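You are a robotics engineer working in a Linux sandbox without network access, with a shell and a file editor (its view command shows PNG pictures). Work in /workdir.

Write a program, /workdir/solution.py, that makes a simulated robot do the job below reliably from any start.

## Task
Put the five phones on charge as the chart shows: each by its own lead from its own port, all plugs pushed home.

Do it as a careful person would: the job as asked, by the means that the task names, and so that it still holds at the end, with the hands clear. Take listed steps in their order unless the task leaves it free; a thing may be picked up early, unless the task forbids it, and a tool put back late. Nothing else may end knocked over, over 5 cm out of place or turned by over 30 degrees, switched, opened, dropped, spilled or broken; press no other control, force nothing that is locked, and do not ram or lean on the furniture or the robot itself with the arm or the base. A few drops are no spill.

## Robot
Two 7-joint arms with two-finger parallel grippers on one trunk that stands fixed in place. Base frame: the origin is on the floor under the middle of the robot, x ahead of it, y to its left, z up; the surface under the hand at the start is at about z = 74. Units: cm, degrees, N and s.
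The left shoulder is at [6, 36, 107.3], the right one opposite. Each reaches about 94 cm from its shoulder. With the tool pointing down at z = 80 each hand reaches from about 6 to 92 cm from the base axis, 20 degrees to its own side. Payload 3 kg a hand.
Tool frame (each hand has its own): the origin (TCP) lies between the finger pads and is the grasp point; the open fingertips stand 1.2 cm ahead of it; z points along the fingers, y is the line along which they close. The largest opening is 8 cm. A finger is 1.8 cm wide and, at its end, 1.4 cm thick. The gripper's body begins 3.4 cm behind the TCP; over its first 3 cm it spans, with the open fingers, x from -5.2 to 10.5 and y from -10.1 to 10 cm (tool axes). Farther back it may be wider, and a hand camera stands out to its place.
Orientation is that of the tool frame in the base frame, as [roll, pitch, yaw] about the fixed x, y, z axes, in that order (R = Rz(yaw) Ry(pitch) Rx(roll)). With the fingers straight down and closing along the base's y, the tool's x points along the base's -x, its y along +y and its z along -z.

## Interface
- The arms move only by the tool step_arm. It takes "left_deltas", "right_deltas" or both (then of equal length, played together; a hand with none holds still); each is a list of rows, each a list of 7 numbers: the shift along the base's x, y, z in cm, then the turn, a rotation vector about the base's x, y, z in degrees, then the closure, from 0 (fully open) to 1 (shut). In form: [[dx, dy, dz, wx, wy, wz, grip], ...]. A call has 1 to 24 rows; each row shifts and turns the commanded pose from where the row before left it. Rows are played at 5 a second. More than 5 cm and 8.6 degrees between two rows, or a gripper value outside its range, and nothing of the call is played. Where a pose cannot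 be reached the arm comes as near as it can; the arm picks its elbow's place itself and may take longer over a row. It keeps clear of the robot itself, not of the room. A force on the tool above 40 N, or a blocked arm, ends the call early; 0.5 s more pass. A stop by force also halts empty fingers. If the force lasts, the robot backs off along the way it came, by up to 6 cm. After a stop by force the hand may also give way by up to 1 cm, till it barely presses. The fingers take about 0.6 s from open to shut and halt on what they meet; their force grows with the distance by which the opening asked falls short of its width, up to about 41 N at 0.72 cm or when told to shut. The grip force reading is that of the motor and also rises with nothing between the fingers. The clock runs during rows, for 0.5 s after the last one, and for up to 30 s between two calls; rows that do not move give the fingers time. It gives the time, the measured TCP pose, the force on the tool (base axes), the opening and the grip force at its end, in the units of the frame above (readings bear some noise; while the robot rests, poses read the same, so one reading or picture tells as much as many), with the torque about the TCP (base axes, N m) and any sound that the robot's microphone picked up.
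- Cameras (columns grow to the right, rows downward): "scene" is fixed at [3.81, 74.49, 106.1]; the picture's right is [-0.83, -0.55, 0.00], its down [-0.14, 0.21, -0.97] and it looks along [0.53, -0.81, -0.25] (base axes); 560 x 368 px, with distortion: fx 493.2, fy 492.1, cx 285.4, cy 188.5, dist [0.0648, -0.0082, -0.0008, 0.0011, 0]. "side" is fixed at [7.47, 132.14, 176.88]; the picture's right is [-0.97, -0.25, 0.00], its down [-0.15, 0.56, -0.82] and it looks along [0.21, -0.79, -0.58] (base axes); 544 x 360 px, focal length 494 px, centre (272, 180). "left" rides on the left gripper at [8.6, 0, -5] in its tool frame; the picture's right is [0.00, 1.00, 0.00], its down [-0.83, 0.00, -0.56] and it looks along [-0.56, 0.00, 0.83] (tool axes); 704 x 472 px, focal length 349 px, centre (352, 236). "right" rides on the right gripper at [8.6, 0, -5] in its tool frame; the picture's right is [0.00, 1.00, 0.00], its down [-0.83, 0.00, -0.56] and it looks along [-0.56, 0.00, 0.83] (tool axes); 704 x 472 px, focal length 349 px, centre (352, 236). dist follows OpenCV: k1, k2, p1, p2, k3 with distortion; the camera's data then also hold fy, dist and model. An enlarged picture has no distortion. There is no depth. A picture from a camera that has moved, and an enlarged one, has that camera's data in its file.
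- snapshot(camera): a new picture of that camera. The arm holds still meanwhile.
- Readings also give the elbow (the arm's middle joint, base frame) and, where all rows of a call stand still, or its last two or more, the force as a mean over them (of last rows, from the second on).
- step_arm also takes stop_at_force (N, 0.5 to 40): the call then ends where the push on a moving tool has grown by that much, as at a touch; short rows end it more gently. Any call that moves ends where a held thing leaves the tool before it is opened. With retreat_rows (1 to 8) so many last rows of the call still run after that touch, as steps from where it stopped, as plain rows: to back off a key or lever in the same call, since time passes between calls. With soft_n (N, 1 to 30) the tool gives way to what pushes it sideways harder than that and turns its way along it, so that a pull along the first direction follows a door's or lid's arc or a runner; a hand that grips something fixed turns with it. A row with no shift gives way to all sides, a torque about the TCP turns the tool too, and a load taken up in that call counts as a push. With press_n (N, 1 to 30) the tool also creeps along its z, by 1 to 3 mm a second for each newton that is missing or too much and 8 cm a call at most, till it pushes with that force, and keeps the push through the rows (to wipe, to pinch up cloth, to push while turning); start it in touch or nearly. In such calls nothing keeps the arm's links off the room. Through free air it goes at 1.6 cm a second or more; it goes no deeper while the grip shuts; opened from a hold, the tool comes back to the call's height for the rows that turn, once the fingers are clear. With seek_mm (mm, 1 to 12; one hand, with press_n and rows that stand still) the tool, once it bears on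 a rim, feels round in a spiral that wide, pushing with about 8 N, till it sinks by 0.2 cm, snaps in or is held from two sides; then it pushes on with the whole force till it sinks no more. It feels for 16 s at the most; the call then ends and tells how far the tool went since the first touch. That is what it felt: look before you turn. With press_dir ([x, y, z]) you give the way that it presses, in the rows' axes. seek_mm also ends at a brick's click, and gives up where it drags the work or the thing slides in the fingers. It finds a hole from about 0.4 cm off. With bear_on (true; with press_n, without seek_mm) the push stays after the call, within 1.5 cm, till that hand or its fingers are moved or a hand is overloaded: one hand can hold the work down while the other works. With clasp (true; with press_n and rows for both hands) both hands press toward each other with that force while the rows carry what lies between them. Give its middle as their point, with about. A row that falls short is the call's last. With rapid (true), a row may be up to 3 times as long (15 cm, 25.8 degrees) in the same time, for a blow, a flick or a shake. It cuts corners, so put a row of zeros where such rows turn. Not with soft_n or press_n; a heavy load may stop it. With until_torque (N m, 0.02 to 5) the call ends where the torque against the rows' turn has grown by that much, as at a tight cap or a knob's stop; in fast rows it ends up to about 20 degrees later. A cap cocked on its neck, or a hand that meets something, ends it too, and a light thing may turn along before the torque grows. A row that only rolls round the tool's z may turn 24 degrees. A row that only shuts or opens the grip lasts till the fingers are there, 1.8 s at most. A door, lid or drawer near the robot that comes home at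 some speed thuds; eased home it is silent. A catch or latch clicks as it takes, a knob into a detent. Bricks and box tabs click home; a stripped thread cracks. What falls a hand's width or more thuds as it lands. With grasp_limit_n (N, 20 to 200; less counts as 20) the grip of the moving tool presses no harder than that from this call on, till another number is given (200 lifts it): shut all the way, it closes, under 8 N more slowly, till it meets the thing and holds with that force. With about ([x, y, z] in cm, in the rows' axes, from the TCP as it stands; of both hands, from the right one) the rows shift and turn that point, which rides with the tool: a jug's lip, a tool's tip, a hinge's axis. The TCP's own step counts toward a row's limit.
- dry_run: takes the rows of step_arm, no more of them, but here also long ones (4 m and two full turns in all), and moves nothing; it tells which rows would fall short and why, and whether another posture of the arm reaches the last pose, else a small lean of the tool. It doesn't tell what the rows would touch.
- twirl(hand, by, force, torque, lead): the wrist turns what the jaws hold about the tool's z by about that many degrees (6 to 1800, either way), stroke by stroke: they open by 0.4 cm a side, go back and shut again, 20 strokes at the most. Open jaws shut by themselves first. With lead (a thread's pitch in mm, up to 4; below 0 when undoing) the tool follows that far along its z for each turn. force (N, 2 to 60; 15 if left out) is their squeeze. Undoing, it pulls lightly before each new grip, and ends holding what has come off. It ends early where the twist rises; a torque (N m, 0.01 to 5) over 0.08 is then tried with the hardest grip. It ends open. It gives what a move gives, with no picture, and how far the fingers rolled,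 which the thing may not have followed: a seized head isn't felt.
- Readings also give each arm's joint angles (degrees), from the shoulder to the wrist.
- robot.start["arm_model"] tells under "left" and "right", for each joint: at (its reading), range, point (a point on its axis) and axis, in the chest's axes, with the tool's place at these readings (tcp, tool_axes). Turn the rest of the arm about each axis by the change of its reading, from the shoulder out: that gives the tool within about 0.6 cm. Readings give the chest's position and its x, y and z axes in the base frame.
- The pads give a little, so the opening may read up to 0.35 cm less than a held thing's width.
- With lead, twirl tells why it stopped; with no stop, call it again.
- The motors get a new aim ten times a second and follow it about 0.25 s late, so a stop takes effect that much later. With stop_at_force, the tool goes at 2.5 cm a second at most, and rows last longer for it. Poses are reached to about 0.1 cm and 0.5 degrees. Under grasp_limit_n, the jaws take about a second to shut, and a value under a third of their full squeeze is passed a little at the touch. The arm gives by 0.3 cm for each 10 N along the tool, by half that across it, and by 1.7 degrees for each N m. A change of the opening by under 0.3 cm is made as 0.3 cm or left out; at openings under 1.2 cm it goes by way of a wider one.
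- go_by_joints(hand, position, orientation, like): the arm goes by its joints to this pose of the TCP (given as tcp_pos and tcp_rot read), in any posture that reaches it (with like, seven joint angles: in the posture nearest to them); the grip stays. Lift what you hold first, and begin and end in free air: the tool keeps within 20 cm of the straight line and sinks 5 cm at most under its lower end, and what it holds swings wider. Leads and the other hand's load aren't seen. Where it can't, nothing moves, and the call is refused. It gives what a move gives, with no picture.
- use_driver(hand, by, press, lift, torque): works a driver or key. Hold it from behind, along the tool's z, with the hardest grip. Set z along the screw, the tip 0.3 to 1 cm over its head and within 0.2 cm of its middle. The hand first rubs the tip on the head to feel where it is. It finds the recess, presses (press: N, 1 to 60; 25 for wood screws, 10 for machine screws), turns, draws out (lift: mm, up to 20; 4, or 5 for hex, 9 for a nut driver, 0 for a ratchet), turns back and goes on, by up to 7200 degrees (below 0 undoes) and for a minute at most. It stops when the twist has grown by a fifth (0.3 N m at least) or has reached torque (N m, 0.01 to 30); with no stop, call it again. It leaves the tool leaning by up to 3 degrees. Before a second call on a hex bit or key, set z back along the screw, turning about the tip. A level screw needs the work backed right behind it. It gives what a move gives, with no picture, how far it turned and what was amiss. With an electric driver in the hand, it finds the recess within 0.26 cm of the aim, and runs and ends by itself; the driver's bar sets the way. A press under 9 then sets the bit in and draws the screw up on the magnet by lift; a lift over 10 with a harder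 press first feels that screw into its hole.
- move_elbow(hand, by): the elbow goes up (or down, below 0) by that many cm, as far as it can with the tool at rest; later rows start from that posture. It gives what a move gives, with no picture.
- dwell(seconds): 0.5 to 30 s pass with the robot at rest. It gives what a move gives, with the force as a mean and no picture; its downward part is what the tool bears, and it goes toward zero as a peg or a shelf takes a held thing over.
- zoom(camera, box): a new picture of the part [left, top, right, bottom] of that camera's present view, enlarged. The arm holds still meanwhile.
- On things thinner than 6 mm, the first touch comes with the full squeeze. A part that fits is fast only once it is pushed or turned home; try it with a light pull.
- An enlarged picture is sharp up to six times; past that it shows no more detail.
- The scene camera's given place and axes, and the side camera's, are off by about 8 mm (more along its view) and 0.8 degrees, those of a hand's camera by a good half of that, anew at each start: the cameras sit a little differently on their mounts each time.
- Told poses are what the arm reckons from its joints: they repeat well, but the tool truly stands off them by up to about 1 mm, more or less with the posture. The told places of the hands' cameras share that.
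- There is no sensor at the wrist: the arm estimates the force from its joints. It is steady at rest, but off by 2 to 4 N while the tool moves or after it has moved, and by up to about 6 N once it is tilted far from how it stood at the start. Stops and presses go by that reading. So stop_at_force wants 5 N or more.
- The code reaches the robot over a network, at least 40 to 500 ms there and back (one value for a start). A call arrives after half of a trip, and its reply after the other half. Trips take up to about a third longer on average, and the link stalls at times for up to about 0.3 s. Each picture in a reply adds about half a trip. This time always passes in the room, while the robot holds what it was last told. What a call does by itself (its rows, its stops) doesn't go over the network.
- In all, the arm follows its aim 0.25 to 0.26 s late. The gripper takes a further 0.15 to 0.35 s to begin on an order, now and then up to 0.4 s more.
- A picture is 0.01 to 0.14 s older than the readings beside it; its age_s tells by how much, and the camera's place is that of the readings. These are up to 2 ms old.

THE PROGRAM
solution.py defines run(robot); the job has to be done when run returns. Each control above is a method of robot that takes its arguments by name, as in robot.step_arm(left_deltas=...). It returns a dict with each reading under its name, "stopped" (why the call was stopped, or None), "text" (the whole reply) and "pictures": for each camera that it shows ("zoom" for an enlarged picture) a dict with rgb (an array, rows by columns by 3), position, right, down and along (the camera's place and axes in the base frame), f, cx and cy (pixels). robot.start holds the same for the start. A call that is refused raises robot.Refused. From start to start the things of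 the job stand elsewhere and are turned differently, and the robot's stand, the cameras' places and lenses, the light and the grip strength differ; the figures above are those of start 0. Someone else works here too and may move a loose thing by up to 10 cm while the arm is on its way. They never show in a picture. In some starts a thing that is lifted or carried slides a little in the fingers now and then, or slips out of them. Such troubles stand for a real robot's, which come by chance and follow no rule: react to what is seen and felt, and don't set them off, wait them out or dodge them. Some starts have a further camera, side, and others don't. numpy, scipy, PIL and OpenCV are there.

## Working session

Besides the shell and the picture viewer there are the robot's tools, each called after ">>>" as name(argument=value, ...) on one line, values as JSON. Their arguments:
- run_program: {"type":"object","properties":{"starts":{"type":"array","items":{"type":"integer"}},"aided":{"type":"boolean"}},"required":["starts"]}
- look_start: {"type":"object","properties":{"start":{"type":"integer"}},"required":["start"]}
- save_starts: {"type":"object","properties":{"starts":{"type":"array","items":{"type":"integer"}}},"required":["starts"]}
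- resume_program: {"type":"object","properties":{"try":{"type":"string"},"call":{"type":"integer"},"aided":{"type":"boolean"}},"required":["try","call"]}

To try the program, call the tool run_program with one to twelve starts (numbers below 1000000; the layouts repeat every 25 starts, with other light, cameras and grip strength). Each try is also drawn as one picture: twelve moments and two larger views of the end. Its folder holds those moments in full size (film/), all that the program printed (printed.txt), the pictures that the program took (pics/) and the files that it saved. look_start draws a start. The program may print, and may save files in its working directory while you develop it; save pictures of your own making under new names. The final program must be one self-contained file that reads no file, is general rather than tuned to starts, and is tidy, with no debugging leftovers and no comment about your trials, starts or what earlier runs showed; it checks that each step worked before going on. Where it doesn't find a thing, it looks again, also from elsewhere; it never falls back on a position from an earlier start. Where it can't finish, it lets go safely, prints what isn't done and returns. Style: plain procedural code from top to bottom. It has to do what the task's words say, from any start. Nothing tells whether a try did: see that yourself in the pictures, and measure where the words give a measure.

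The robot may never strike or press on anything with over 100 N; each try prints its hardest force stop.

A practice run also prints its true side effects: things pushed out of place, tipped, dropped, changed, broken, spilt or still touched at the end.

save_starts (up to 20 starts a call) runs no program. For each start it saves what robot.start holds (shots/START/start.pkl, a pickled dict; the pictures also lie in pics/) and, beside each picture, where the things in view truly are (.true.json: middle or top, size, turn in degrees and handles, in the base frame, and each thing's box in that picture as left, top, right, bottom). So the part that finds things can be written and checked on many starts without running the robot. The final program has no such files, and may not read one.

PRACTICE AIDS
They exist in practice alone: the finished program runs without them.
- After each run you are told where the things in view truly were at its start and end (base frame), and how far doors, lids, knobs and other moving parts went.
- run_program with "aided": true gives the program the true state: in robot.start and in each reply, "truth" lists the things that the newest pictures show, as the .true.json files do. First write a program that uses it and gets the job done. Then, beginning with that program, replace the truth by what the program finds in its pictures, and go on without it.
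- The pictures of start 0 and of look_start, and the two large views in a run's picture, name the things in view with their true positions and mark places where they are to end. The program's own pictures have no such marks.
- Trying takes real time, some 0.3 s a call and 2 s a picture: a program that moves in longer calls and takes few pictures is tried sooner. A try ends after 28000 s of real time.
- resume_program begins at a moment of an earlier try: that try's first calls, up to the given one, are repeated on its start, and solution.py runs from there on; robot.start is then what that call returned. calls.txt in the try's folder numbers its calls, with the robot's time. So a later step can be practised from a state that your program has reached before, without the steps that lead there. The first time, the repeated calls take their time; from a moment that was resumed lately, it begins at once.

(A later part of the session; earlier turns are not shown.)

>>> run_program(starts=[101,202,303,404,506,608,710,812,913,1015,1121,1224], aided=true)

```text
start 101: the program ran to its end; ended at 35 s after 40 calls; force stops 0; side effects: none; picture: runs/007_start101/film.png
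truly, at the start (base frame, cm): blue charging lead middle [55.5, 9.1, 74.2]; blue flat plug middle [57.2, -17.1, 74.4], turned -177.0 degrees; blue oval plug middle [54.7, 35.3, 74.4], turned 3.0 degrees; pink charging lead middle [48.8, -3.6, 74.2]; pink flat plug middle [47.5, 22.6, 74.4], turned 3.0 degrees; pink oval plug middle [50.1, -29.8, 74.4], turned -177.0 degrees; white charging lead middle [33.7, 18.3, 74.2]; white flat plug middle [35.9, -7.9, 74.4], turned -174.0 degrees; white oval plug middle [31.9, 44.5, 74.4], turned 4.0 degrees; orange charging lead middle [42.3, 1.1, 74.2]; orange flat plug middle [41.6, 27.4, 74.4], turned 2.0 degrees; orange oval plug middle [43.1, -25.1, 74.4], turned -178.0 degrees; green charging lead middle [33.9, -4.3, 74.2]; green flat plug middle [33.0, 22.0, 74.4], turned 1.0 degrees; green oval plug middle [35.0, -30.5, 74.4], turned -178.0 degrees; yellow cased phone middle [63.8, -9.9, 77.2], turned -90.0 degrees
truly, at the end (base frame, cm): blue charging lead middle [55.5, 9.1, 74.2]; blue flat plug middle [57.2, -17.1, 74.4], turned -177.0 degrees; blue oval plug middle [54.7, 35.3, 74.4], turned 3.0 degrees; pink charging lead middle [48.8, -3.6, 74.2]; pink flat plug middle [47.5, 22.6, 74.4], turned 3.0 degrees; pink oval plug middle [50.1, -29.8, 74.4], turned -177.0 degrees; white charging lead middle [33.7, 18.3, 74.2]; white flat plug middle [35.9, -7.9, 74.4], turned -174.0 degrees; white oval plug middle [31.9, 44.5, 74.4], turned 4.0 degrees; orange charging lead middle [42.3, 1.1, 74.2]; orange flat plug middle [41.6, 27.4, 74.4], turned 2.0 degrees; orange oval plug middle [43.1, -25.1, 74.4], turned -178.0 degrees; green charging lead middle [33.9, -4.3, 74.2]; green flat plug middle [33.0, 22.0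, 74.4], turned 1.0 degrees; green oval plug middle [35.0, -30.5, 74.4], turned -178.0 degrees; grey cased phone middle [63.8, -26.7, 77.2], turned -90.0 degrees
front 56.5 9.999999999999998 {'scene': (493.2, array([ 0.0648, -0.0082, -0.0008,  0.0011,  0.    ]), (368, 560, 3)), 'right': (348.7, None, (472, 704, 3)), 'left': (348.7, None, (472, 704, 3)), 'side': (447.1, None, (360, 544, 3))}
48.93729758262634

start 202: the program ran to its end; ended at 42 s after 40 calls; force stops 0; side effects: none; picture: runs/007_start202/film.png
truly, at the start (base frame, cm): blue charging lead middle [42.9, 13.2, 74.2]; blue flat plug middle [48.7, -12.5, 74.4], turned -167.0 degrees; blue oval plug middle [37.2, 38.7, 74.4], turned 13.0 degrees; pink charging lead middle [45.9, -3.7, 74.2]; pink flat plug middle [44.5, 22.6, 74.4], turned 3.0 degrees; pink oval plug middle [47.3, -29.8, 74.4], turned -177.0 degrees; white charging lead middle [36.3, 2.2, 74.3]; white flat plug middle [36.8, -24.0, 74.4], turned -179.0 degrees; white oval plug middle [36.2, 28.3, 74.4], turned 0.0 degrees; orange charging lead middle [37.1, -6.2, 74.2]; orange flat plug middle [34.6, 19.9, 74.4], turned 4.0 degrees; orange oval plug middle [39.9, -32.2, 74.4], turned -174.0 degrees; green charging lead middle [29.8, 0.3, 74.2]; green flat plug middle [29.2, 26.6, 74.4], turned 2.0 degrees; green oval plug middle [30.6, -25.9, 74.4], turned -179.0 degrees; grey cased phone middle [58.8, -31.7, 77.2], turned -90.0 degrees
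truly, at the end (base frame, cm): blue charging lead middle [42.9, 13.2, 74.2]; blue flat plug middle [48.7, -12.5, 74.4], turned -167.0 degrees; blue oval plug middle [37.2, 38.7, 74.4], turned 13.0 degrees; pink charging lead middle [45.9, -3.7, 74.2]; pink flat plug middle [44.5, 22.6, 74.4], turned 3.0 degrees; pink oval plug middle [47.3, -29.8, 74.4], turned -177.0 degrees; white charging lead middle [36.3, 2.2, 74.3]; white flat plug middle [36.8, -24.0, 74.4], turned -179.0 degrees; white oval plug middle [36.2, 28.3, 74.4], turned 0.0 degrees; orange charging lead middle [37.1, -6.2, 74.2]; orange flat plug middle [34.6, 19.9, 74.4], turned 4.0 degrees; orange oval plug middle [39.9, -32.2, 74.4], turned -174.0 degrees; green charging lead middle [29.8, 0.3, 74.2]; green flat plug middle [29.2, 26.6, 74.4], turned 2.0 degrees; green oval plug middle [30.6, -25.9, 74.4], turned -179.0 degrees; purple cased phone middle [58.8, -23.3, 77.2], turned -90.0 degrees
front 51.5 5.000000000000002 {'scene': (493.2, array([ 0.0648, -0.0082, -0.0008,  0.0011,  0.    ]), (368, 560, 3)), 'right': (348.7, None, (472, 704, 3)), 'left': (348.7, None, (472, 704, 3)), 'side': (404.1, None, (360, 544, 3))}
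85.89948892593384

start 303: the program ran to its end; ended at 37 s after 40 calls; force stops 0; side effects: none; picture: runs/007_start303/film.png
truly, at the start (base frame, cm): blue charging lead middle [42.9, 13.5, 74.3]; blue flat plug middle [42.2, -12.5, 74.4], turned -178.0 degrees; blue oval plug middle [41.9, 39.2, 74.4], turned 11.0 degrees; pink charging lead middle [53.1, 0.3, 74.2]; pink flat plug middle [55.7, 26.4, 74.4], turned -5.0 degrees; pink oval plug middle [50.7, -25.8, 74.4], turned 175.0 degrees; white charging lead middle [39.5, 13.7, 74.2]; white flat plug middle [34.6, -12.2, 74.4], turned 169.0 degrees; white oval plug middle [45.1, 39.3, 74.4], turned -13.0 degrees; orange charging lead middle [50.0, 6.6, 74.2]; orange flat plug middle [51.0, 32.9, 74.4], turned -2.0 degrees; orange oval plug middle [49.1, -19.5, 74.4], turned 178.0 degrees; green charging lead middle [32.4, -3.3, 74.2]; green flat plug middle [31.2, 22.9, 74.4], turned 3.0 degrees; green oval plug middle [33.8, -29.5, 74.4], turned -177.0 degrees; teal cased phone middle [63.8, 24.9, 77.2], turned -90.0 degrees
truly, at the end (base frame, cm): blue charging lead middle [42.9, 13.5, 74.3]; blue flat plug middle [42.2, -12.5, 74.4], turned -178.0 degrees; blue oval plug middle [41.9, 39.2, 74.4], turned 11.0 degrees; pink charging lead middle [53.1, 0.3, 74.2]; pink flat plug middle [55.7, 26.4, 74.4], turned -5.0 degrees; pink oval plug middle [50.7, -25.8, 74.4], turned 175.0 degrees; white charging lead middle [39.5, 13.7, 74.2]; white flat plug middle [34.6, -12.2, 74.4], turned 169.0 degrees; white oval plug middle [45.1, 39.3, 74.4], turned -13.0 degrees; orange charging lead middle [50.0, 6.6, 74.2]; orange flat plug middle [51.0, 32.9, 74.4], turned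 -2.0 degrees; orange oval plug middle [49.1, -19.5, 74.4], turned 178.0 degrees; green charging lead middle [32.4, -3.3, 74.2]; green flat plug middle [31.2, 22.9, 74.4], turned 3.0 degrees; green oval plug middle [33.8, -29.5, 74.4], turned -177.0 degrees; grey cased phone middle [63.8, -26.7, 77.2], turned -90.0 degrees
front 56.5 9.999999999999998 {'scene': (403.1, array([ 0.0648, -0.0082, -0.0008,  0.0011,  0.    ]), (368, 560, 3)), 'right': (348.7, None, (472, 704, 3)), 'left': (348.7, None, (472, 704, 3)), 'side': (494.5, None, (360, 544, 3))}
83.28048014640808

start 404: the program ran to its end; ended at 32 s after 40 calls; force stops 0; side effects: none; picture: runs/007_start404/film.png
truly, at the start (base frame, cm): blue charging lead middle [51.9, 8.5, 74.2]; blue flat plug middle [50.0, -17.7, 74.6], turned 178.0 degrees; blue oval plug middle [54.3, 34.6, 74.4], turned -5.0 degrees; pink charging lead middle [55.3, -13.2, 74.2]; pink flat plug middle [51.6, 12.8, 74.5], turned 5.0 degrees; pink oval plug middle [59.2, -39.0, 74.4], turned -172.0 degrees; white charging lead middle [47.5, -9.3, 74.2]; white flat plug middle [53.5, -34.8, 74.4], turned -167.0 degrees; white oval plug middle [41.6, 16.3, 74.4], turned 13.0 degrees; orange charging lead middle [55.1, 0.5, 74.3]; orange flat plug middle [61.0, 25.9, 74.4], turned -12.0 degrees; orange oval plug middle [50.3, -24.9, 74.5], turned 174.0 degrees; green charging lead middle [38.4, -3.2, 74.2]; green flat plug middle [39.7, 23.1, 74.4], turned -3.0 degrees; green oval plug middle [37.3, -29.4, 74.4], turned 177.0 degrees; purple cased phone middle [68.8, -23.3, 77.2], turned -90.0 degrees
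truly, at the end (base frame, cm): blue charging lead middle [51.9, 8.5, 74.2]; blue flat plug middle [50.0, -17.7, 74.6], turned 178.0 degrees; blue oval plug middle [54.3, 34.6, 74.4], turned -5.0 degrees; pink charging lead middle [55.3, -13.2, 74.2]; pink flat plug middle [51.6, 12.8, 74.5], turned 5.0 degrees; pink oval plug middle [59.2, -39.0, 74.4], turned -172.0 degrees; white charging lead middle [47.5, -9.3, 74.2]; white flat plug middle [53.5, -34.8, 74.4], turned -167.0 degrees; white oval plug middle [41.6, 16.3, 74.4], turned 13.0 degrees; orange charging lead middle [55.1, 0.5, 74.3]; orange flat plug middle [61.0, 25.9, 74.4], turned -12.0 degrees; orange oval plug middle [50.3, -24.9, 74.5], turned 174.0 degrees; green charging lead middle [38.4, -3.2, 74.2]; green flat plug middle [39.7, 23.1, 74.4], turned -3.0 degrees; green oval plug middle [37.3, -29.4, 74.4], turned 177.0 degrees; grey cased phone middle [68.8, -31.7, 77.2], turned -90.0 degrees
front 61.5 5.000000000000002 {'scene': (489.7, array([ 0.0648, -0.0082, -0.0008,  0.0011,  0.    ]), (368, 560, 3)), 'right': (348.7, None, (472, 704, 3)), 'left': (348.7, None, (472, 704, 3)), 'side': (422.2, None, (360, 544, 3))}
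55.01569843292236

start 506: the program ran to its end; ended at 40 s after 40 calls; force stops 0; side effects: none; picture: runs/007_start506/film.png
truly, at the start (base frame, cm): blue charging lead middle [42.7, 2.9, 74.3]; blue flat plug middle [45.9, -22.8, 74.5], turned 178.0 degrees; blue oval plug middle [40.0, 28.8, 74.4], turned 6.0 degrees; pink charging lead middle [47.1, -7.0, 74.2]; pink flat plug middle [50.8, 19.0, 74.4], turned -7.0 degrees; pink oval plug middle [43.7, -32.9, 74.4], turned 174.0 degrees; white charging lead middle [45.3, 10.0, 74.3]; white flat plug middle [50.4, -15.6, 74.4], turned -176.0 degrees; white oval plug middle [39.8, 35.6, 74.4], turned 12.0 degrees; orange charging lead middle [44.7, -0.4, 74.3]; orange flat plug middle [51.1, 25.1, 74.4], turned -14.0 degrees; orange oval plug middle [38.4, -25.8, 74.5], turned 168.0 degrees; green charging lead middle [38.2, -17.7, 74.2]; green flat plug middle [31.5, 7.7, 74.4], turned 15.0 degrees; green oval plug middle [45.1, -43.0, 74.4], turned -165.0 degrees; teal cased phone middle [63.8, 19.9, 77.2], turned -90.0 degrees
truly, at the end (base frame, cm): blue charging lead middle [42.7, 2.9, 74.3]; blue flat plug middle [45.9, -22.8, 74.5], turned 178.0 degrees; blue oval plug middle [40.0, 28.8, 74.4], turned 6.0 degrees; pink charging lead middle [47.1, -7.0, 74.2]; pink flat plug middle [50.8, 19.0, 74.4], turned -7.0 degrees; pink oval plug middle [43.7, -32.9, 74.4], turned 174.0 degrees; white charging lead middle [45.3, 10.0, 74.3]; white flat plug middle [50.4, -15.6, 74.4], turned -176.0 degrees; white oval plug middle [39.8, 35.6, 74.4], turned 12.0 degrees; orange charging lead middle [44.7, -0.4, 74.3]; orange flat plug middle [51.1, 25.1, 74.4], turned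 -14.0 degrees; orange oval plug middle [38.4, -25.8, 74.5], turned 168.0 degrees; green charging lead middle [38.2, -17.7, 74.2]; green flat plug middle [31.5, 7.7, 74.4], turned 15.0 degrees; green oval plug middle [45.1, -43.0, 74.4], turned -165.0 degrees; grey cased phone middle [63.8, -31.7, 77.2], turned -90.0 degrees
front 56.5 4.999999999999998 {'scene': (447.7, array([ 0.0648, -0.0082, -0.0008,  0.0011,  0.    ]), (368, 560, 3)), 'right': (348.7, None, (472, 704, 3)), 'left': (348.7, None, (472, 704, 3)), 'side': (421.2, None, (360, 544, 3))}
84.38305807113647

start 608: the program ran to its end; ended at 39 s after 40 calls; force stops 0; side effects: none; picture: runs/007_start608/film.png
truly, at the start (base frame, cm): blue charging lead middle [51.6, 16.7, 74.3]; blue flat plug middle [50.1, -9.5, 74.4], turned 176.0 degrees; blue oval plug middle [53.9, 42.7, 74.4], turned -4.0 degrees; pink charging lead middle [56.1, 6.4, 74.2]; pink flat plug middle [51.1, 32.2, 74.5], turned 12.0 degrees; pink oval plug middle [60.6, -19.4, 74.4], turned -170.0 degrees; white charging lead middle [39.3, 15.6, 74.2]; white flat plug middle [39.8, -10.7, 74.4], turned -179.0 degrees; white oval plug middle [38.9, 41.8, 74.4], turned 1.0 degrees; orange charging lead middle [51.0, 16.1, 74.2]; orange flat plug middle [45.1, 41.4, 74.4], turned 10.0 degrees; orange oval plug middle [56.3, -9.3, 74.4], turned -175.0 degrees; green charging lead middle [35.1, 1.7, 74.2]; green flat plug middle [35.4, 28.0, 74.4], turned 0.0 degrees; green oval plug middle [35.0, -24.5, 74.4], turned 180.0 degrees; teal cased phone middle [68.8, 29.9, 77.2], turned -90.0 degrees
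truly, at the end (base frame, cm): blue charging lead middle [51.6, 16.7, 74.3]; blue flat plug middle [50.1, -9.5, 74.4], turned 176.0 degrees; blue oval plug middle [53.9, 42.7, 74.4], turned -4.0 degrees; pink charging lead middle [56.1, 6.4, 74.2]; pink flat plug middle [51.1, 32.2, 74.5], turned 12.0 degrees; pink oval plug middle [60.6, -19.4, 74.4], turned -170.0 degrees; white charging lead middle [39.3, 15.6, 74.2]; white flat plug middle [39.8, -10.7, 74.4], turned -179.0 degrees; white oval plug middle [38.9, 41.8, 74.4], turned 1.0 degrees; orange charging lead middle [51.0, 16.1, 74.2]; orange flat plug middle [45.1, 41.4, 74.4], turned 10.0 degrees; orange oval plug middle [56.3, -9.3, 74.4], turned -175.0 degrees; green charging lead middle [35.1, 1.7, 74.2]; green flat plug middle [35.4, 28.0, 74.4], turned 0.0 degrees; green oval plug middle [35.0, -24.5, 74.4], turned 180.0 degrees; red cased phone middle [68.8, 38.3, 77.2], turned -90.0 degrees
front 61.5 14.999999999999998 {'scene': (460.1, array([ 0.0648, -0.0082, -0.0008,  0.0011,  0.    ]), (368, 560, 3)), 'right': (348.7, None, (472, 704, 3)), 'left': (348.7, None, (472, 704, 3)), 'side': (404.0, None, (360, 544, 3))}
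58.32852530479431

start 710: the program ran to its end; ended at 33 s after 40 calls; force stops 0; side effects: none; picture: runs/007_start710/film.png
truly, at the start (base frame, cm): blue charging lead middle [50.6, 4.7, 74.2]; blue flat plug middle [54.9, -21.0, 74.4], turned -175.0 degrees; blue oval plug middle [46.4, 30.5, 74.4], turned 9.0 degrees; pink charging lead middle [59.8, 3.5, 74.2]; pink flat plug middle [57.5, 29.7, 74.4], turned 5.0 degrees; pink oval plug middle [62.2, -22.6, 74.4], turned -175.0 degrees; white charging lead middle [52.6, 13.0, 74.2]; white flat plug middle [56.5, -12.8, 74.4], turned -177.0 degrees; white oval plug middle [49.1, 38.9, 74.4], turned 9.0 degrees; orange charging lead middle [52.9, -6.0, 74.4]; orange flat plug middle [56.0, 19.8, 74.4], turned -9.0 degrees; orange oval plug middle [50.1, -31.9, 74.4], turned 175.0 degrees; green charging lead middle [36.5, -10.2, 74.2]; green flat plug middle [37.2, 16.1, 74.4], turned -1.0 degrees; green oval plug middle [36.1, -36.4, 74.4], turned 179.0 degrees; teal cased phone middle [68.8, 19.9, 77.2], turned -90.0 degrees
truly, at the end (base frame, cm): blue charging lead middle [50.6, 4.7, 74.2]; blue flat plug middle [54.9, -21.0, 74.4], turned -175.0 degrees; blue oval plug middle [46.4, 30.5, 74.4], turned 9.0 degrees; pink charging lead middle [59.8, 3.5, 74.2]; pink flat plug middle [57.5, 29.7, 74.4], turned 5.0 degrees; pink oval plug middle [62.2, -22.6, 74.4], turned -175.0 degrees; white charging lead middle [52.6, 13.0, 74.2]; white flat plug middle [56.5, -12.8, 74.4], turned -177.0 degrees; white oval plug middle [49.1, 38.9, 74.4], turned 9.0 degrees; orange charging lead middle [52.9, -6.0, 74.4]; orange flat plug middle [56.0, 19.8, 74.4], turned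 -9.0 degrees; orange oval plug middle [50.1, -31.9, 74.4], turned 175.0 degrees; green charging lead middle [36.5, -10.2, 74.2]; green flat plug middle [37.2, 16.1, 74.4], turned -1.0 degrees; green oval plug middle [36.1, -36.4, 74.4], turned 179.0 degrees; red cased phone middle [68.8, 28.3, 77.2], turned -90.0 degrees
front 61.5 4.999999999999998 {'scene': (462.6, array([ 0.0648, -0.0082, -0.0008,  0.0011,  0.    ]), (368, 560, 3)), 'right': (348.7, None, (472, 704, 3)), 'left': (348.7, None, (472, 704, 3)), 'side': (494.5, None, (360, 544, 3))}
49.77833700180054

start 812: the program ran to its end; ended at 39 s after 40 calls; force stops 0; side effects: none; picture: runs/007_start812/film.png
truly, at the start (base frame, cm): blue charging lead middle [59.0, -5.7, 74.2]; blue flat plug middle [59.2, -32.0, 74.4], turned -180.0 degrees; blue oval plug middle [58.9, 20.4, 74.4], turned 0.0 degrees; pink charging lead middle [53.2, -6.4, 74.3]; pink flat plug middle [53.7, 19.9, 74.4], turned -2.0 degrees; pink oval plug middle [53.2, -32.6, 74.5], turned 179.0 degrees; white charging lead middle [39.9, -1.2, 74.5]; white flat plug middle [38.4, -26.4, 74.8], turned 151.0 degrees; white oval plug middle [37.4, 24.8, 74.5], turned 4.0 degrees; orange charging lead middle [55.2, -15.4, 74.3]; orange flat plug middle [60.5, 10.3, 74.5], turned -16.0 degrees; orange oval plug middle [50.5, -41.2, 74.4], turned 169.0 degrees; green charging lead middle [39.2, -9.7, 74.3]; green flat plug middle [36.4, 16.3, 74.6], turned 13.0 degrees; green oval plug middle [40.9, -35.6, 74.4], turned -173.0 degrees; teal cased phone middle [68.8, 14.9, 77.2], turned -90.0 degrees
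truly, at the end (base frame, cm): blue charging lead middle [59.0, -5.7, 74.2]; blue flat plug middle [59.2, -32.0, 74.4], turned -180.0 degrees; blue oval plug middle [58.9, 20.4, 74.4], turned 0.0 degrees; pink charging lead middle [53.2, -6.4, 74.3]; pink flat plug middle [53.7, 19.9, 74.4], turned -2.0 degrees; pink oval plug middle [53.2, -32.6, 74.5], turned 179.0 degrees; white charging lead middle [39.9, -1.2, 74.5]; white flat plug middle [38.4, -26.4, 74.8], turned 151.0 degrees; white oval plug middle [37.4, 24.8, 74.5], turned 4.0 degrees; orange charging lead middle [55.2, -15.4, 74.3]; orange flat plug middle [60.5, 10.3, 74.5], turned -16.0 degrees; orange oval plug middle [50.5, -41.2, 74.4], turned 169.0 degrees; green charging lead middle [39.2, -9.7, 74.3]; green flat plug middle [36.4, 16.3, 74.6], turned 13.0 degrees; green oval plug middle [40.9, -35.6, 74.4], turned -173.0 degrees; grey cased phone middle [68.8, -36.7, 77.2], turned -90.0 degrees
front 61.5 0.0 {'scene': (415.2, array([ 0.0648, -0.0082, -0.0008,  0.0011,  0.    ]), (368, 560, 3)), 'right': (348.7, None, (472, 704, 3)), 'left': (348.7, None, (472, 704, 3)), 'side': (494.5, None, (360, 544, 3))}
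56.26712417602539

start 913: the program ran to its end; ended at 35 s after 40 calls; force stops 0; side effects: none; picture: runs/007_start913/film.png
truly, at the start (base frame, cm): blue charging lead middle [55.7, 6.4, 74.3]; blue flat plug middle [60.3, -19.2, 74.6], turned -165.0 degrees; blue oval plug middle [52.0, 32.0, 74.4], turned 10.0 degrees; pink charging lead middle [59.9, -0.3, 74.2]; pink flat plug middle [57.1, 25.8, 74.4], turned 1.0 degrees; pink oval plug middle [62.2, -26.3, 74.4], turned -174.0 degrees; white charging lead middle [57.0, -7.2, 74.3]; white flat plug middle [54.5, -33.1, 74.4], turned 174.0 degrees; white oval plug middle [60.1, 18.8, 74.4], turned 0.0 degrees; orange charging lead middle [45.3, 3.9, 74.2]; orange flat plug middle [42.0, 30.0, 74.4], turned 7.0 degrees; orange oval plug middle [48.6, -22.1, 74.4], turned -173.0 degrees; green charging lead middle [43.2, -13.4, 74.2]; green flat plug middle [39.6, 12.5, 74.4], turned 19.0 degrees; green oval plug middle [44.4, -39.6, 74.4], turned -178.0 degrees; red cased phone middle [73.8, 28.3, 77.2], turned -90.0 degrees
truly, at the end (base frame, cm): blue charging lead middle [55.7, 6.4, 74.3]; blue flat plug middle [60.3, -19.2, 74.6], turned -165.0 degrees; blue oval plug middle [52.0, 32.0, 74.4], turned 10.0 degrees; pink charging lead middle [59.9, -0.3, 74.2]; pink flat plug middle [57.1, 25.8, 74.4], turned 1.0 degrees; pink oval plug middle [62.2, -26.3, 74.4], turned -174.0 degrees; white charging lead middle [57.0, -7.2, 74.3]; white flat plug middle [54.5, -33.1, 74.4], turned 174.0 degrees; white oval plug middle [60.1, 18.8, 74.4], turned 0.0 degrees; orange charging lead middle [45.3, 3.9, 74.2]; orange flat plug middle [42.0, 30.0, 74.4], turned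 7.0 degrees; orange oval plug middle [48.6, -22.1, 74.4], turned -173.0 degrees; green charging lead middle [43.2, -13.4, 74.2]; green flat plug middle [39.6, 12.5, 74.4], turned 19.0 degrees; green oval plug middle [44.4, -39.6, 74.4], turned -178.0 degrees; grey cased phone middle [73.8, -31.7, 77.2], turned -90.0 degrees
front 66.5 4.999999999999998 {'scene': (459.3, array([ 0.0648, -0.0082, -0.0008,  0.0011,  0.    ]), (368, 560, 3)), 'right': (348.7, None, (472, 704, 3)), 'left': (348.7, None, (472, 704, 3)), 'side': (389.9, None, (360, 544, 3))}
53.88461875915527

start 1015: the program ran to its end; ended at 43 s after 40 calls; force stops 0; side effects: none; picture: runs/007_start1015/film.png
truly, at the start (base frame, cm): blue charging lead middle [50.5, -19.8, 74.2]; blue flat plug middle [51.8, -46.0, 74.4], turned -177.0 degrees; blue oval plug middle [49.1, 6.4, 74.4], turned 3.0 degrees; pink charging lead middle [40.8, -3.3, 74.2]; pink flat plug middle [39.4, 23.0, 74.4], turned 3.0 degrees; pink oval plug middle [43.6, -29.2, 74.4], turned -167.0 degrees; white charging lead middle [41.9, -16.4, 74.3]; white flat plug middle [40.7, -42.5, 74.4], turned -175.0 degrees; white oval plug middle [43.9, 9.7, 74.4], turned -4.0 degrees; orange charging lead middle [47.5, -5.1, 74.2]; orange flat plug middle [46.4, 21.1, 74.4], turned 3.0 degrees; orange oval plug middle [48.7, -31.3, 74.4], turned -177.0 degrees; green charging lead middle [32.4, -25.4, 74.2]; green flat plug middle [29.0, 0.6, 74.4], turned 8.0 degrees; green oval plug middle [36.0, -51.4, 74.4], turned -172.0 degrees; teal cased phone middle [58.8, 9.9, 77.2], turned -90.0 degrees
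truly, at the end (base frame, cm): blue charging lead middle [50.5, -19.8, 74.2]; blue flat plug middle [51.8, -46.0, 74.4], turned -177.0 degrees; blue oval plug middle [49.1, 6.4, 74.4], turned 3.0 degrees; pink charging lead middle [40.8, -3.3, 74.2]; pink flat plug middle [39.4, 23.0, 74.4], turned 3.0 degrees; pink oval plug middle [43.6, -29.2, 74.4], turned -167.0 degrees; white charging lead middle [41.9, -16.4, 74.3]; white flat plug middle [40.7, -42.5, 74.4], turned -175.0 degrees; white oval plug middle [43.9, 9.7, 74.4], turned -4.0 degrees; orange charging lead middle [47.5, -5.1, 74.2]; orange flat plug middle [46.4, 21.1, 74.4], turned 3.0 degrees; orange oval plug middle [48.7, -31.3, 74.4], turned -177.0 degrees; green charging lead middle [32.4, -25.4, 74.2]; green flat plug middle [29.0, 0.6, 74.4], turned 8.0 degrees; green oval plug middle [36.0, -51.4, 74.4], turned -172.0 degrees; grey cased phone middle [58.8, -41.7, 77.2], turned -90.0 degrees
front 51.5 -5.0 {'scene': (451.0, array([ 0.0648, -0.0082, -0.0008,  0.0011,  0.    ]), (368, 560, 3)), 'right': (348.7, None, (472, 704, 3)), 'left': (348.7, None, (472, 704, 3)), 'side': (431.1, None, (360, 544, 3))}
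55.9415557384491

start 1121: the program ran to its end; ended at 54 s after 40 calls; force stops 0; side effects: none; picture: runs/007_start1121/film.png
truly, at the start (base frame, cm): blue charging lead middle [61.9, 7.4, 74.3]; blue flat plug middle [57.6, -18.5, 74.5], turned 168.0 degrees; blue oval plug middle [65.4, 33.4, 74.4], turned -7.0 degrees; pink charging lead middle [69.5, -12.0, 74.2]; pink flat plug middle [68.5, 14.3, 74.4], turned 2.0 degrees; pink oval plug middle [70.5, -38.1, 74.4], turned -178.0 degrees; white charging lead middle [46.3, -3.5, 74.2]; white flat plug middle [45.2, -29.7, 74.4], turned 178.0 degrees; white oval plug middle [47.5, 22.7, 74.4], turned -3.0 degrees; orange charging lead middle [58.6, -7.0, 74.2]; orange flat plug middle [57.3, 19.2, 74.4], turned 4.0 degrees; orange oval plug middle [60.4, -33.2, 74.4], turned -177.0 degrees; green charging lead middle [52.2, -20.3, 74.3]; green flat plug middle [45.6, 5.1, 74.5], turned 16.0 degrees; green oval plug middle [58.2, -45.8, 74.4], turned -167.0 degrees; red cased phone middle [78.8, 23.3, 77.2], turned -90.0 degrees
truly, at the end (base frame, cm): blue charging lead middle [61.9, 7.4, 74.3]; blue flat plug middle [57.6, -18.5, 74.5], turned 168.0 degrees; blue oval plug middle [65.4, 33.4, 74.4], turned -7.0 degrees; pink charging lead middle [69.5, -12.0, 74.2]; pink flat plug middle [68.5, 14.3, 74.4], turned 2.0 degrees; pink oval plug middle [70.5, -38.1, 74.4], turned -178.0 degrees; white charging lead middle [46.3, -3.5, 74.2]; white flat plug middle [45.2, -29.7, 74.4], turned 178.0 degrees; white oval plug middle [47.5, 22.7, 74.4], turned -3.0 degrees; orange charging lead middle [58.6, -7.0, 74.2]; orange flat plug middle [57.3, 19.2, 74.4], turned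 4.0 degrees; orange oval plug middle [60.4, -33.2, 74.4], turned -177.0 degrees; green charging lead middle [52.2, -20.3, 74.3]; green flat plug middle [45.6, 5.1, 74.5], turned 16.0 degrees; green oval plug middle [58.2, -45.8, 74.4], turned -167.0 degrees; grey cased phone middle [78.8, -36.7, 77.2], turned -90.0 degrees
front 71.5 0.0 {'scene': (468.7, array([ 0.0648, -0.0082, -0.0008,  0.0011,  0.    ]), (368, 560, 3)), 'right': (348.7, None, (472, 704, 3)), 'left': (348.7, None, (472, 704, 3)), 'side': (373.1, None, (360, 544, 3))}
70.01830649375916

start 1224: the program ran to its end; ended at 47 s after 40 calls; force stops 0; side effects: none; picture: runs/007_start1224/film.png
truly, at the start (base frame, cm): blue charging lead middle [43.9, 10.4, 74.3]; blue flat plug middle [46.6, -15.6, 74.4], turned -172.0 degrees; blue oval plug middle [41.8, 36.3, 74.4], turned 4.0 degrees; pink charging lead middle [43.9, 5.8, 74.3]; pink flat plug middle [46.0, 31.6, 74.4], turned 4.0 degrees; pink oval plug middle [42.9, -20.0, 74.5], turned -170.0 degrees; white charging lead middle [28.2, 7.6, 74.3]; white flat plug middle [31.7, -18.2, 74.4], turned -168.0 degrees; white oval plug middle [26.3, 33.6, 74.4], turned 8.0 degrees; orange charging lead middle [43.3, -10.5, 74.2]; orange flat plug middle [47.2, 15.5, 74.4], turned -1.0 degrees; orange oval plug middle [39.6, -36.4, 74.4], turned 170.0 degrees; green charging lead middle [31.7, 1.8, 74.2]; green flat plug middle [35.8, 27.2, 74.4], turned -8.0 degrees; green oval plug middle [28.2, -23.1, 74.4], turned -168.0 degrees; red cased phone middle [58.8, 33.3, 77.2], turned -90.0 degrees
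truly, at the end (base frame, cm): blue charging lead middle [43.9, 10.4, 74.3]; blue flat plug middle [46.6, -15.6, 74.4], turned -172.0 degrees; blue oval plug middle [41.8, 36.3, 74.4], turned 4.0 degrees; pink charging lead middle [43.9, 5.8, 74.3]; pink flat plug middle [46.0, 31.6, 74.4], turned 4.0 degrees; pink oval plug middle [42.9, -20.0, 74.5], turned -170.0 degrees; white charging lead middle [28.2, 7.6, 74.3]; white flat plug middle [31.7, -18.2, 74.4], turned -168.0 degrees; white oval plug middle [26.3, 33.6, 74.4], turned 8.0 degrees; orange charging lead middle [43.3, -10.5, 74.2]; orange flat plug middle [47.2, 15.5, 74.4], turned -1.0 degrees; orange oval plug middle [39.6, -36.4, 74.4], turned 170.0 degrees; green charging lead middle [31.7, 1.8, 74.2]; green flat plug middle [35.8, 27.2, 74.4], turned -8.0 degrees; green oval plug middle [28.2, -23.1, 74.4], turned -168.0 degrees; grey cased phone middle [58.8, -26.7, 77.2], turned -90.0 degrees
front 51.5 9.999999999999998 {'scene': (459.6, array([ 0.0648, -0.0082, -0.0008,  0.0011,  0.    ]), (368, 560, 3)), 'right': (348.7, None, (472, 704, 3)), 'left': (348.7, None, (472, 704, 3)), 'side': (488.9, None, (360, 544, 3))}
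88.0333263874054
```

```bash
cd /workdir/runs; ls; cat 0*_start{101,202,303,404,506,608,710,812,913,1015,1121,1224}/printed.txt | cut -c1-330; df -h /workdir
```

```text
003_start0
004_start0
005_start0
006_start0
007_start101
007_start1015
007_start1121
007_start1224
007_start202
007_start303
007_start404
007_start506
007_start608
007_start710
007_start812
007_start913
front 56.5 9.999999999999998 {'scene': (493.2, array([ 0.0648, -0.0082, -0.0008,  0.0011,  0.    ]), (368, 560, 3)), 'right': (348.7, None, (472, 704, 3)), 'left': (348.7, None, (472, 704, 3)), 'side': (447.1, None, (360, 544, 3))}
48.93729758262634
front 51.5 5.000000000000002 {'scene': (493.2, array([ 0.0648, -0.0082, -0.0008,  0.0011,  0.    ]), (368, 560, 3)), 'right': (348.7, None, (472, 704, 3)), 'left': (348.7, None, (472, 704, 3)), 'side': (404.1, None, (360, 544, 3))}
85.89948892593384
front 56.5 9.999999999999998 {'scene': (403.1, array([ 0.0648, -0.0082, -0.0008,  0.0011,  0.    ]), (368, 560, 3)), 'right': (348.7, None, (472, 704, 3)), 'left': (348.7, None, (472, 704, 3)), 'side': (494.5, None, (360, 544, 3))}
83.28048014640808
front 61.5 5.000000000000002 {'scene': (489.7, array([ 0.0648, -0.0082, -0.0008,  0.0011,  0.    ]), (368, 560, 3)), 'right': (348.7, None, (472, 704, 3)), 'left': (348.7, None, (472, 704, 3)), 'side': (422.2, None, (360, 544, 3))}
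55.01569843292236
front 56.5 4.999999999999998 {'scene': (447.7, array([ 0.0648, -0.0082, -0.0008,  0.0011,  0.    ]), (368, 560, 3)), 'right': (348.7, None, (472, 704, 3)), 'left': (348.7, None, (472, 704, 3)), 'side': (421.2, None, (360, 544, 3))}
84.38305807113647
front 61.5 14.999999999999998 {'scene': (460.1, array([ 0.0648, -0.0082, -0.0008,  0.0011,  0.    ]), (368, 560, 3)), 'right': (348.7, None, (472, 704, 3)), 'left': (348.7, None, (472, 704, 3)), 'side': (404.0, None, (360, 544, 3))}
58.32852530479431
front 61.5 4.999999999999998 {'scene': (462.6, array([ 0.0648, -0.0082, -0.0008,  0.0011,  0.    ]), (368, 560, 3)), 'right': (348.7, None, (472, 704, 3)), 'left': (348.7, None, (472, 704, 3)), 'side': (494.5, None, (360, 544, 3))}
49.77833700180054
front 61.5 0.0 {'scene': (415.2, array([ 0.0648, -0.0082, -0.0008,  0.0011,  0.    ]), (368, 560, 3)), 'right': (348.7, None, (472, 704, 3)), 'left': (348.7, None, (472, 704, 3)), 'side': (494.5, None, (360, 544, 3))}
56.26712417602539
front 66.5 4.999999999999998 {'scene': (459.3, array([ 0.0648, -0.0082, -0.0008,  0.0011,  0.    ]), (368, 560, 3)), 'right': (348.7, None, (472, 704, 3)), 'left': (348.7, None, (472, 704, 3)), 'side': (389.9, None, (360, 544, 3))}
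53.88461875915527
front 51.5 -5.0 {'scene': (451.0, array([ 0.0648, -0.0082, -0.0008,  0.0011,  0.    ]), (368, 560, 3)), 'right': (348.7, None, (472, 704, 3)), 'left': (348.7, None, (472, 704, 3)), 'side': (431.1, None, (360, 544, 3))}
55.9415557384491
front 71.5 0.0 {'scene': (468.7, array([ 0.0648, -0.0082, -0.0008,  0.0011,  0.    ]), (368, 560, 3)), 'right': (348.7, None, (472, 704, 3)), 'left': (348.7, None, (472, 704, 3)), 'side': (373.1, None, (360, 544, 3))}
70.01830649375916
front 51.5 9.999999999999998 {'scene': (459.6, array([ 0.0648, -0.0082, -0.0008,  0.0011,  0.    ]), (368, 560, 3)), 'right': (348.7, None, (472, 704, 3)), 'left': (348.7, None, (472, 704, 3)), 'side': (488.9, None, (360, 544, 3))}
88.0333263874054
Filesystem      Size  Used Avail Use% Mounted on
/dev/vda        252G  2.0G   80G   3% /
```

```bash
cd /workdir; cat > pk.py <<'E'
import sys,pickle,cv2
from mont import mont
out,cols,sc=sys.argv[1],int(sys.argv[2]),float(sys.argv[3])
ims=[]
for f in sys.argv[4:]:
    im=pickle.load(open(f,'rb'))['rgb'][:,:,::-1].copy(); cv2.putText(im,f[-34:-4],(4,16),0,0.5,(0,0,255),1); ims.append(im)
cv2.imwrite(out,mont(ims,cols,sc))
E
D=runs/007_start812; python3 pk.py view/a.png 3 0.85 $D/{first_left,first_right,chart_left,over_left,over_right,ch_left,ph_left,ph_right,low_left,fa_left,fb_left,plugz_white_flat_plug}.pkl
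```

```text
(no output)
```

View /workdir/view/a.png

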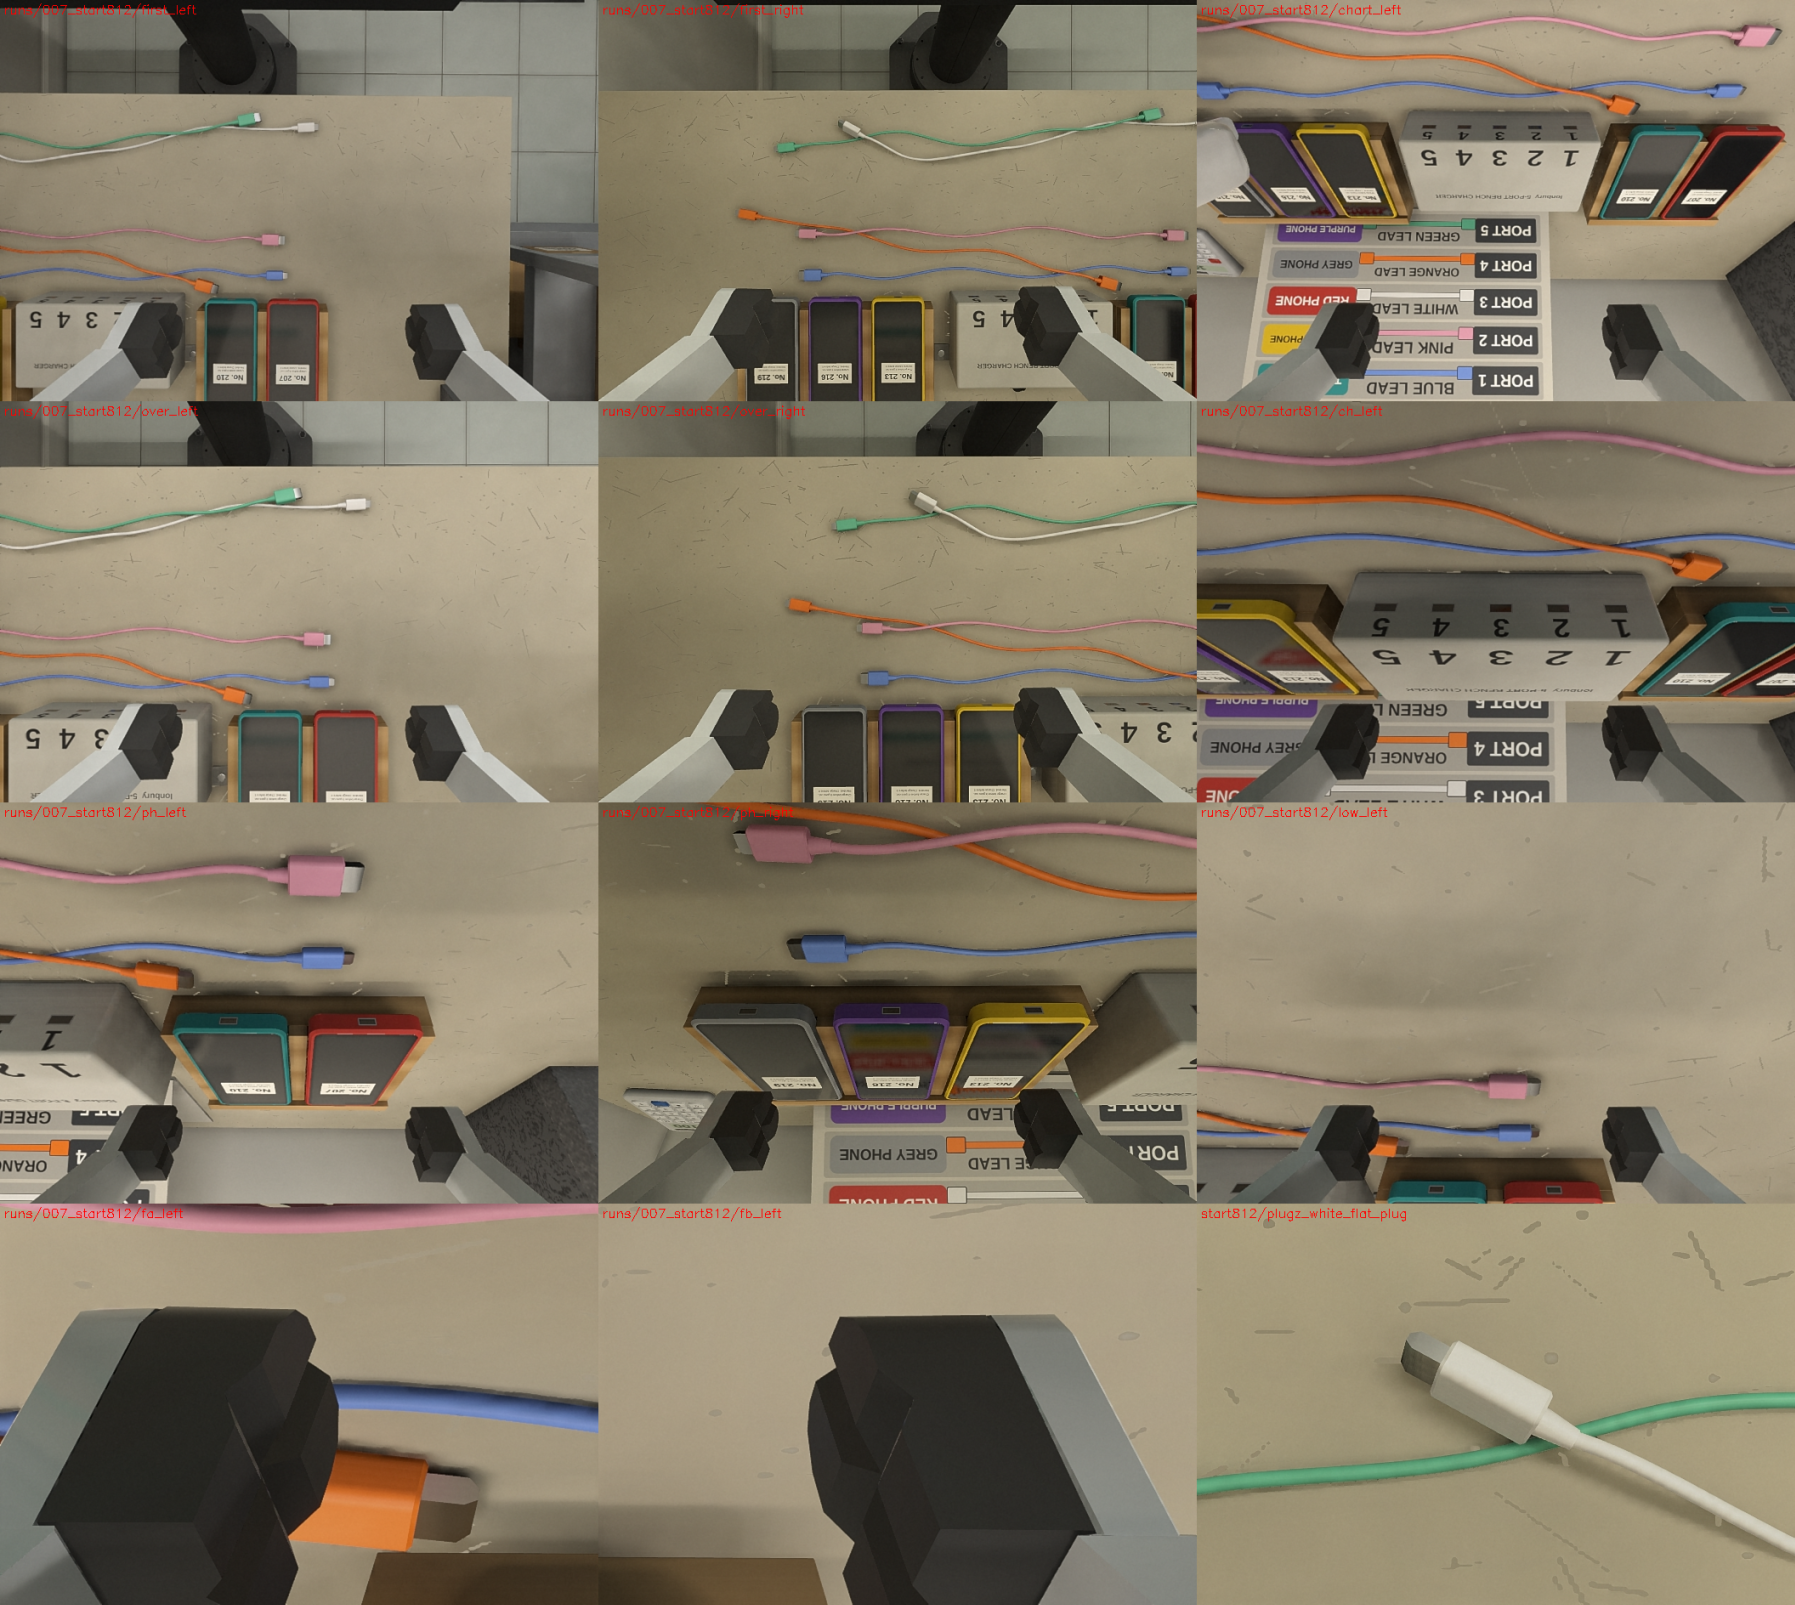

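```bash
cd /workdir; cat > an1.py <<'E'
from geo import *
import glob
# finger features
def finger(p):
    g=cv2.GaussianBlur(p['rgb'].astype(np.float32).max(2),(0,0),1.5)
    dark=np.percentile(g,12); bg=np.percentile(g,75)
    m=(g<dark+0.35*(bg-dark)).astype(np.uint8)
    m=cv2.morphologyEx(m,cv2.MORPH_OPEN,np.ones((15,15),np.uint8))
    n,lab,st,_=cv2.connectedComponentsWithStats(m)
    k=1+np.argmax(st[1:,4]); return lab==k
rows=[]
for D in sorted(glob.glob('runs/007_start*')):
    for h in ('left','right'):
        out=[]
        for n,sg in (('fa',1),('fb',-1)):
            p=L(f'{D}/{n}_{h}.pkl'); m=finger(p)
            ys,xs=np.nonzero(m); top=ys.min()
            band=m[top+8:top+200]; ys2,xs2=np.nonzero(band)
            u=xs2.max() if sg>0 else xs2.min()
            cols=range(u-sg*160,u-sg*80,sg); t=np.median([np.argmax(m[:,c]) for c in cols])
            out+=[(u-p['cx'])/p['f'],(t-p['cy'])/p['f']]
        w=p['reading'][h+'_gripper_width']
        rows.append(out); print(D[-5:],h,np.round(np.array(out)*348.7,1),w, 'sep',round((out[2]-out[0])*348.7,1),'mid',round((out[2]+out[0])*174.35,1))
print(np.mean(rows,0)*348.7,np.std(rows,0)*348.7)
E
python3 an1.py; python3 pk.py view/a.png 4 0.66 runs/007_start*/over_right.pkl
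```

```text
Traceback (most recent call last):
  File "/workdir/an1.py", line 22, in <module>
    w=p['reading'][h+'_gripper_width']
      ~~~~~~~~~~~~^^^^^^^^^^^^^^^^^^^^
KeyError: 'left_gripper_width'
```

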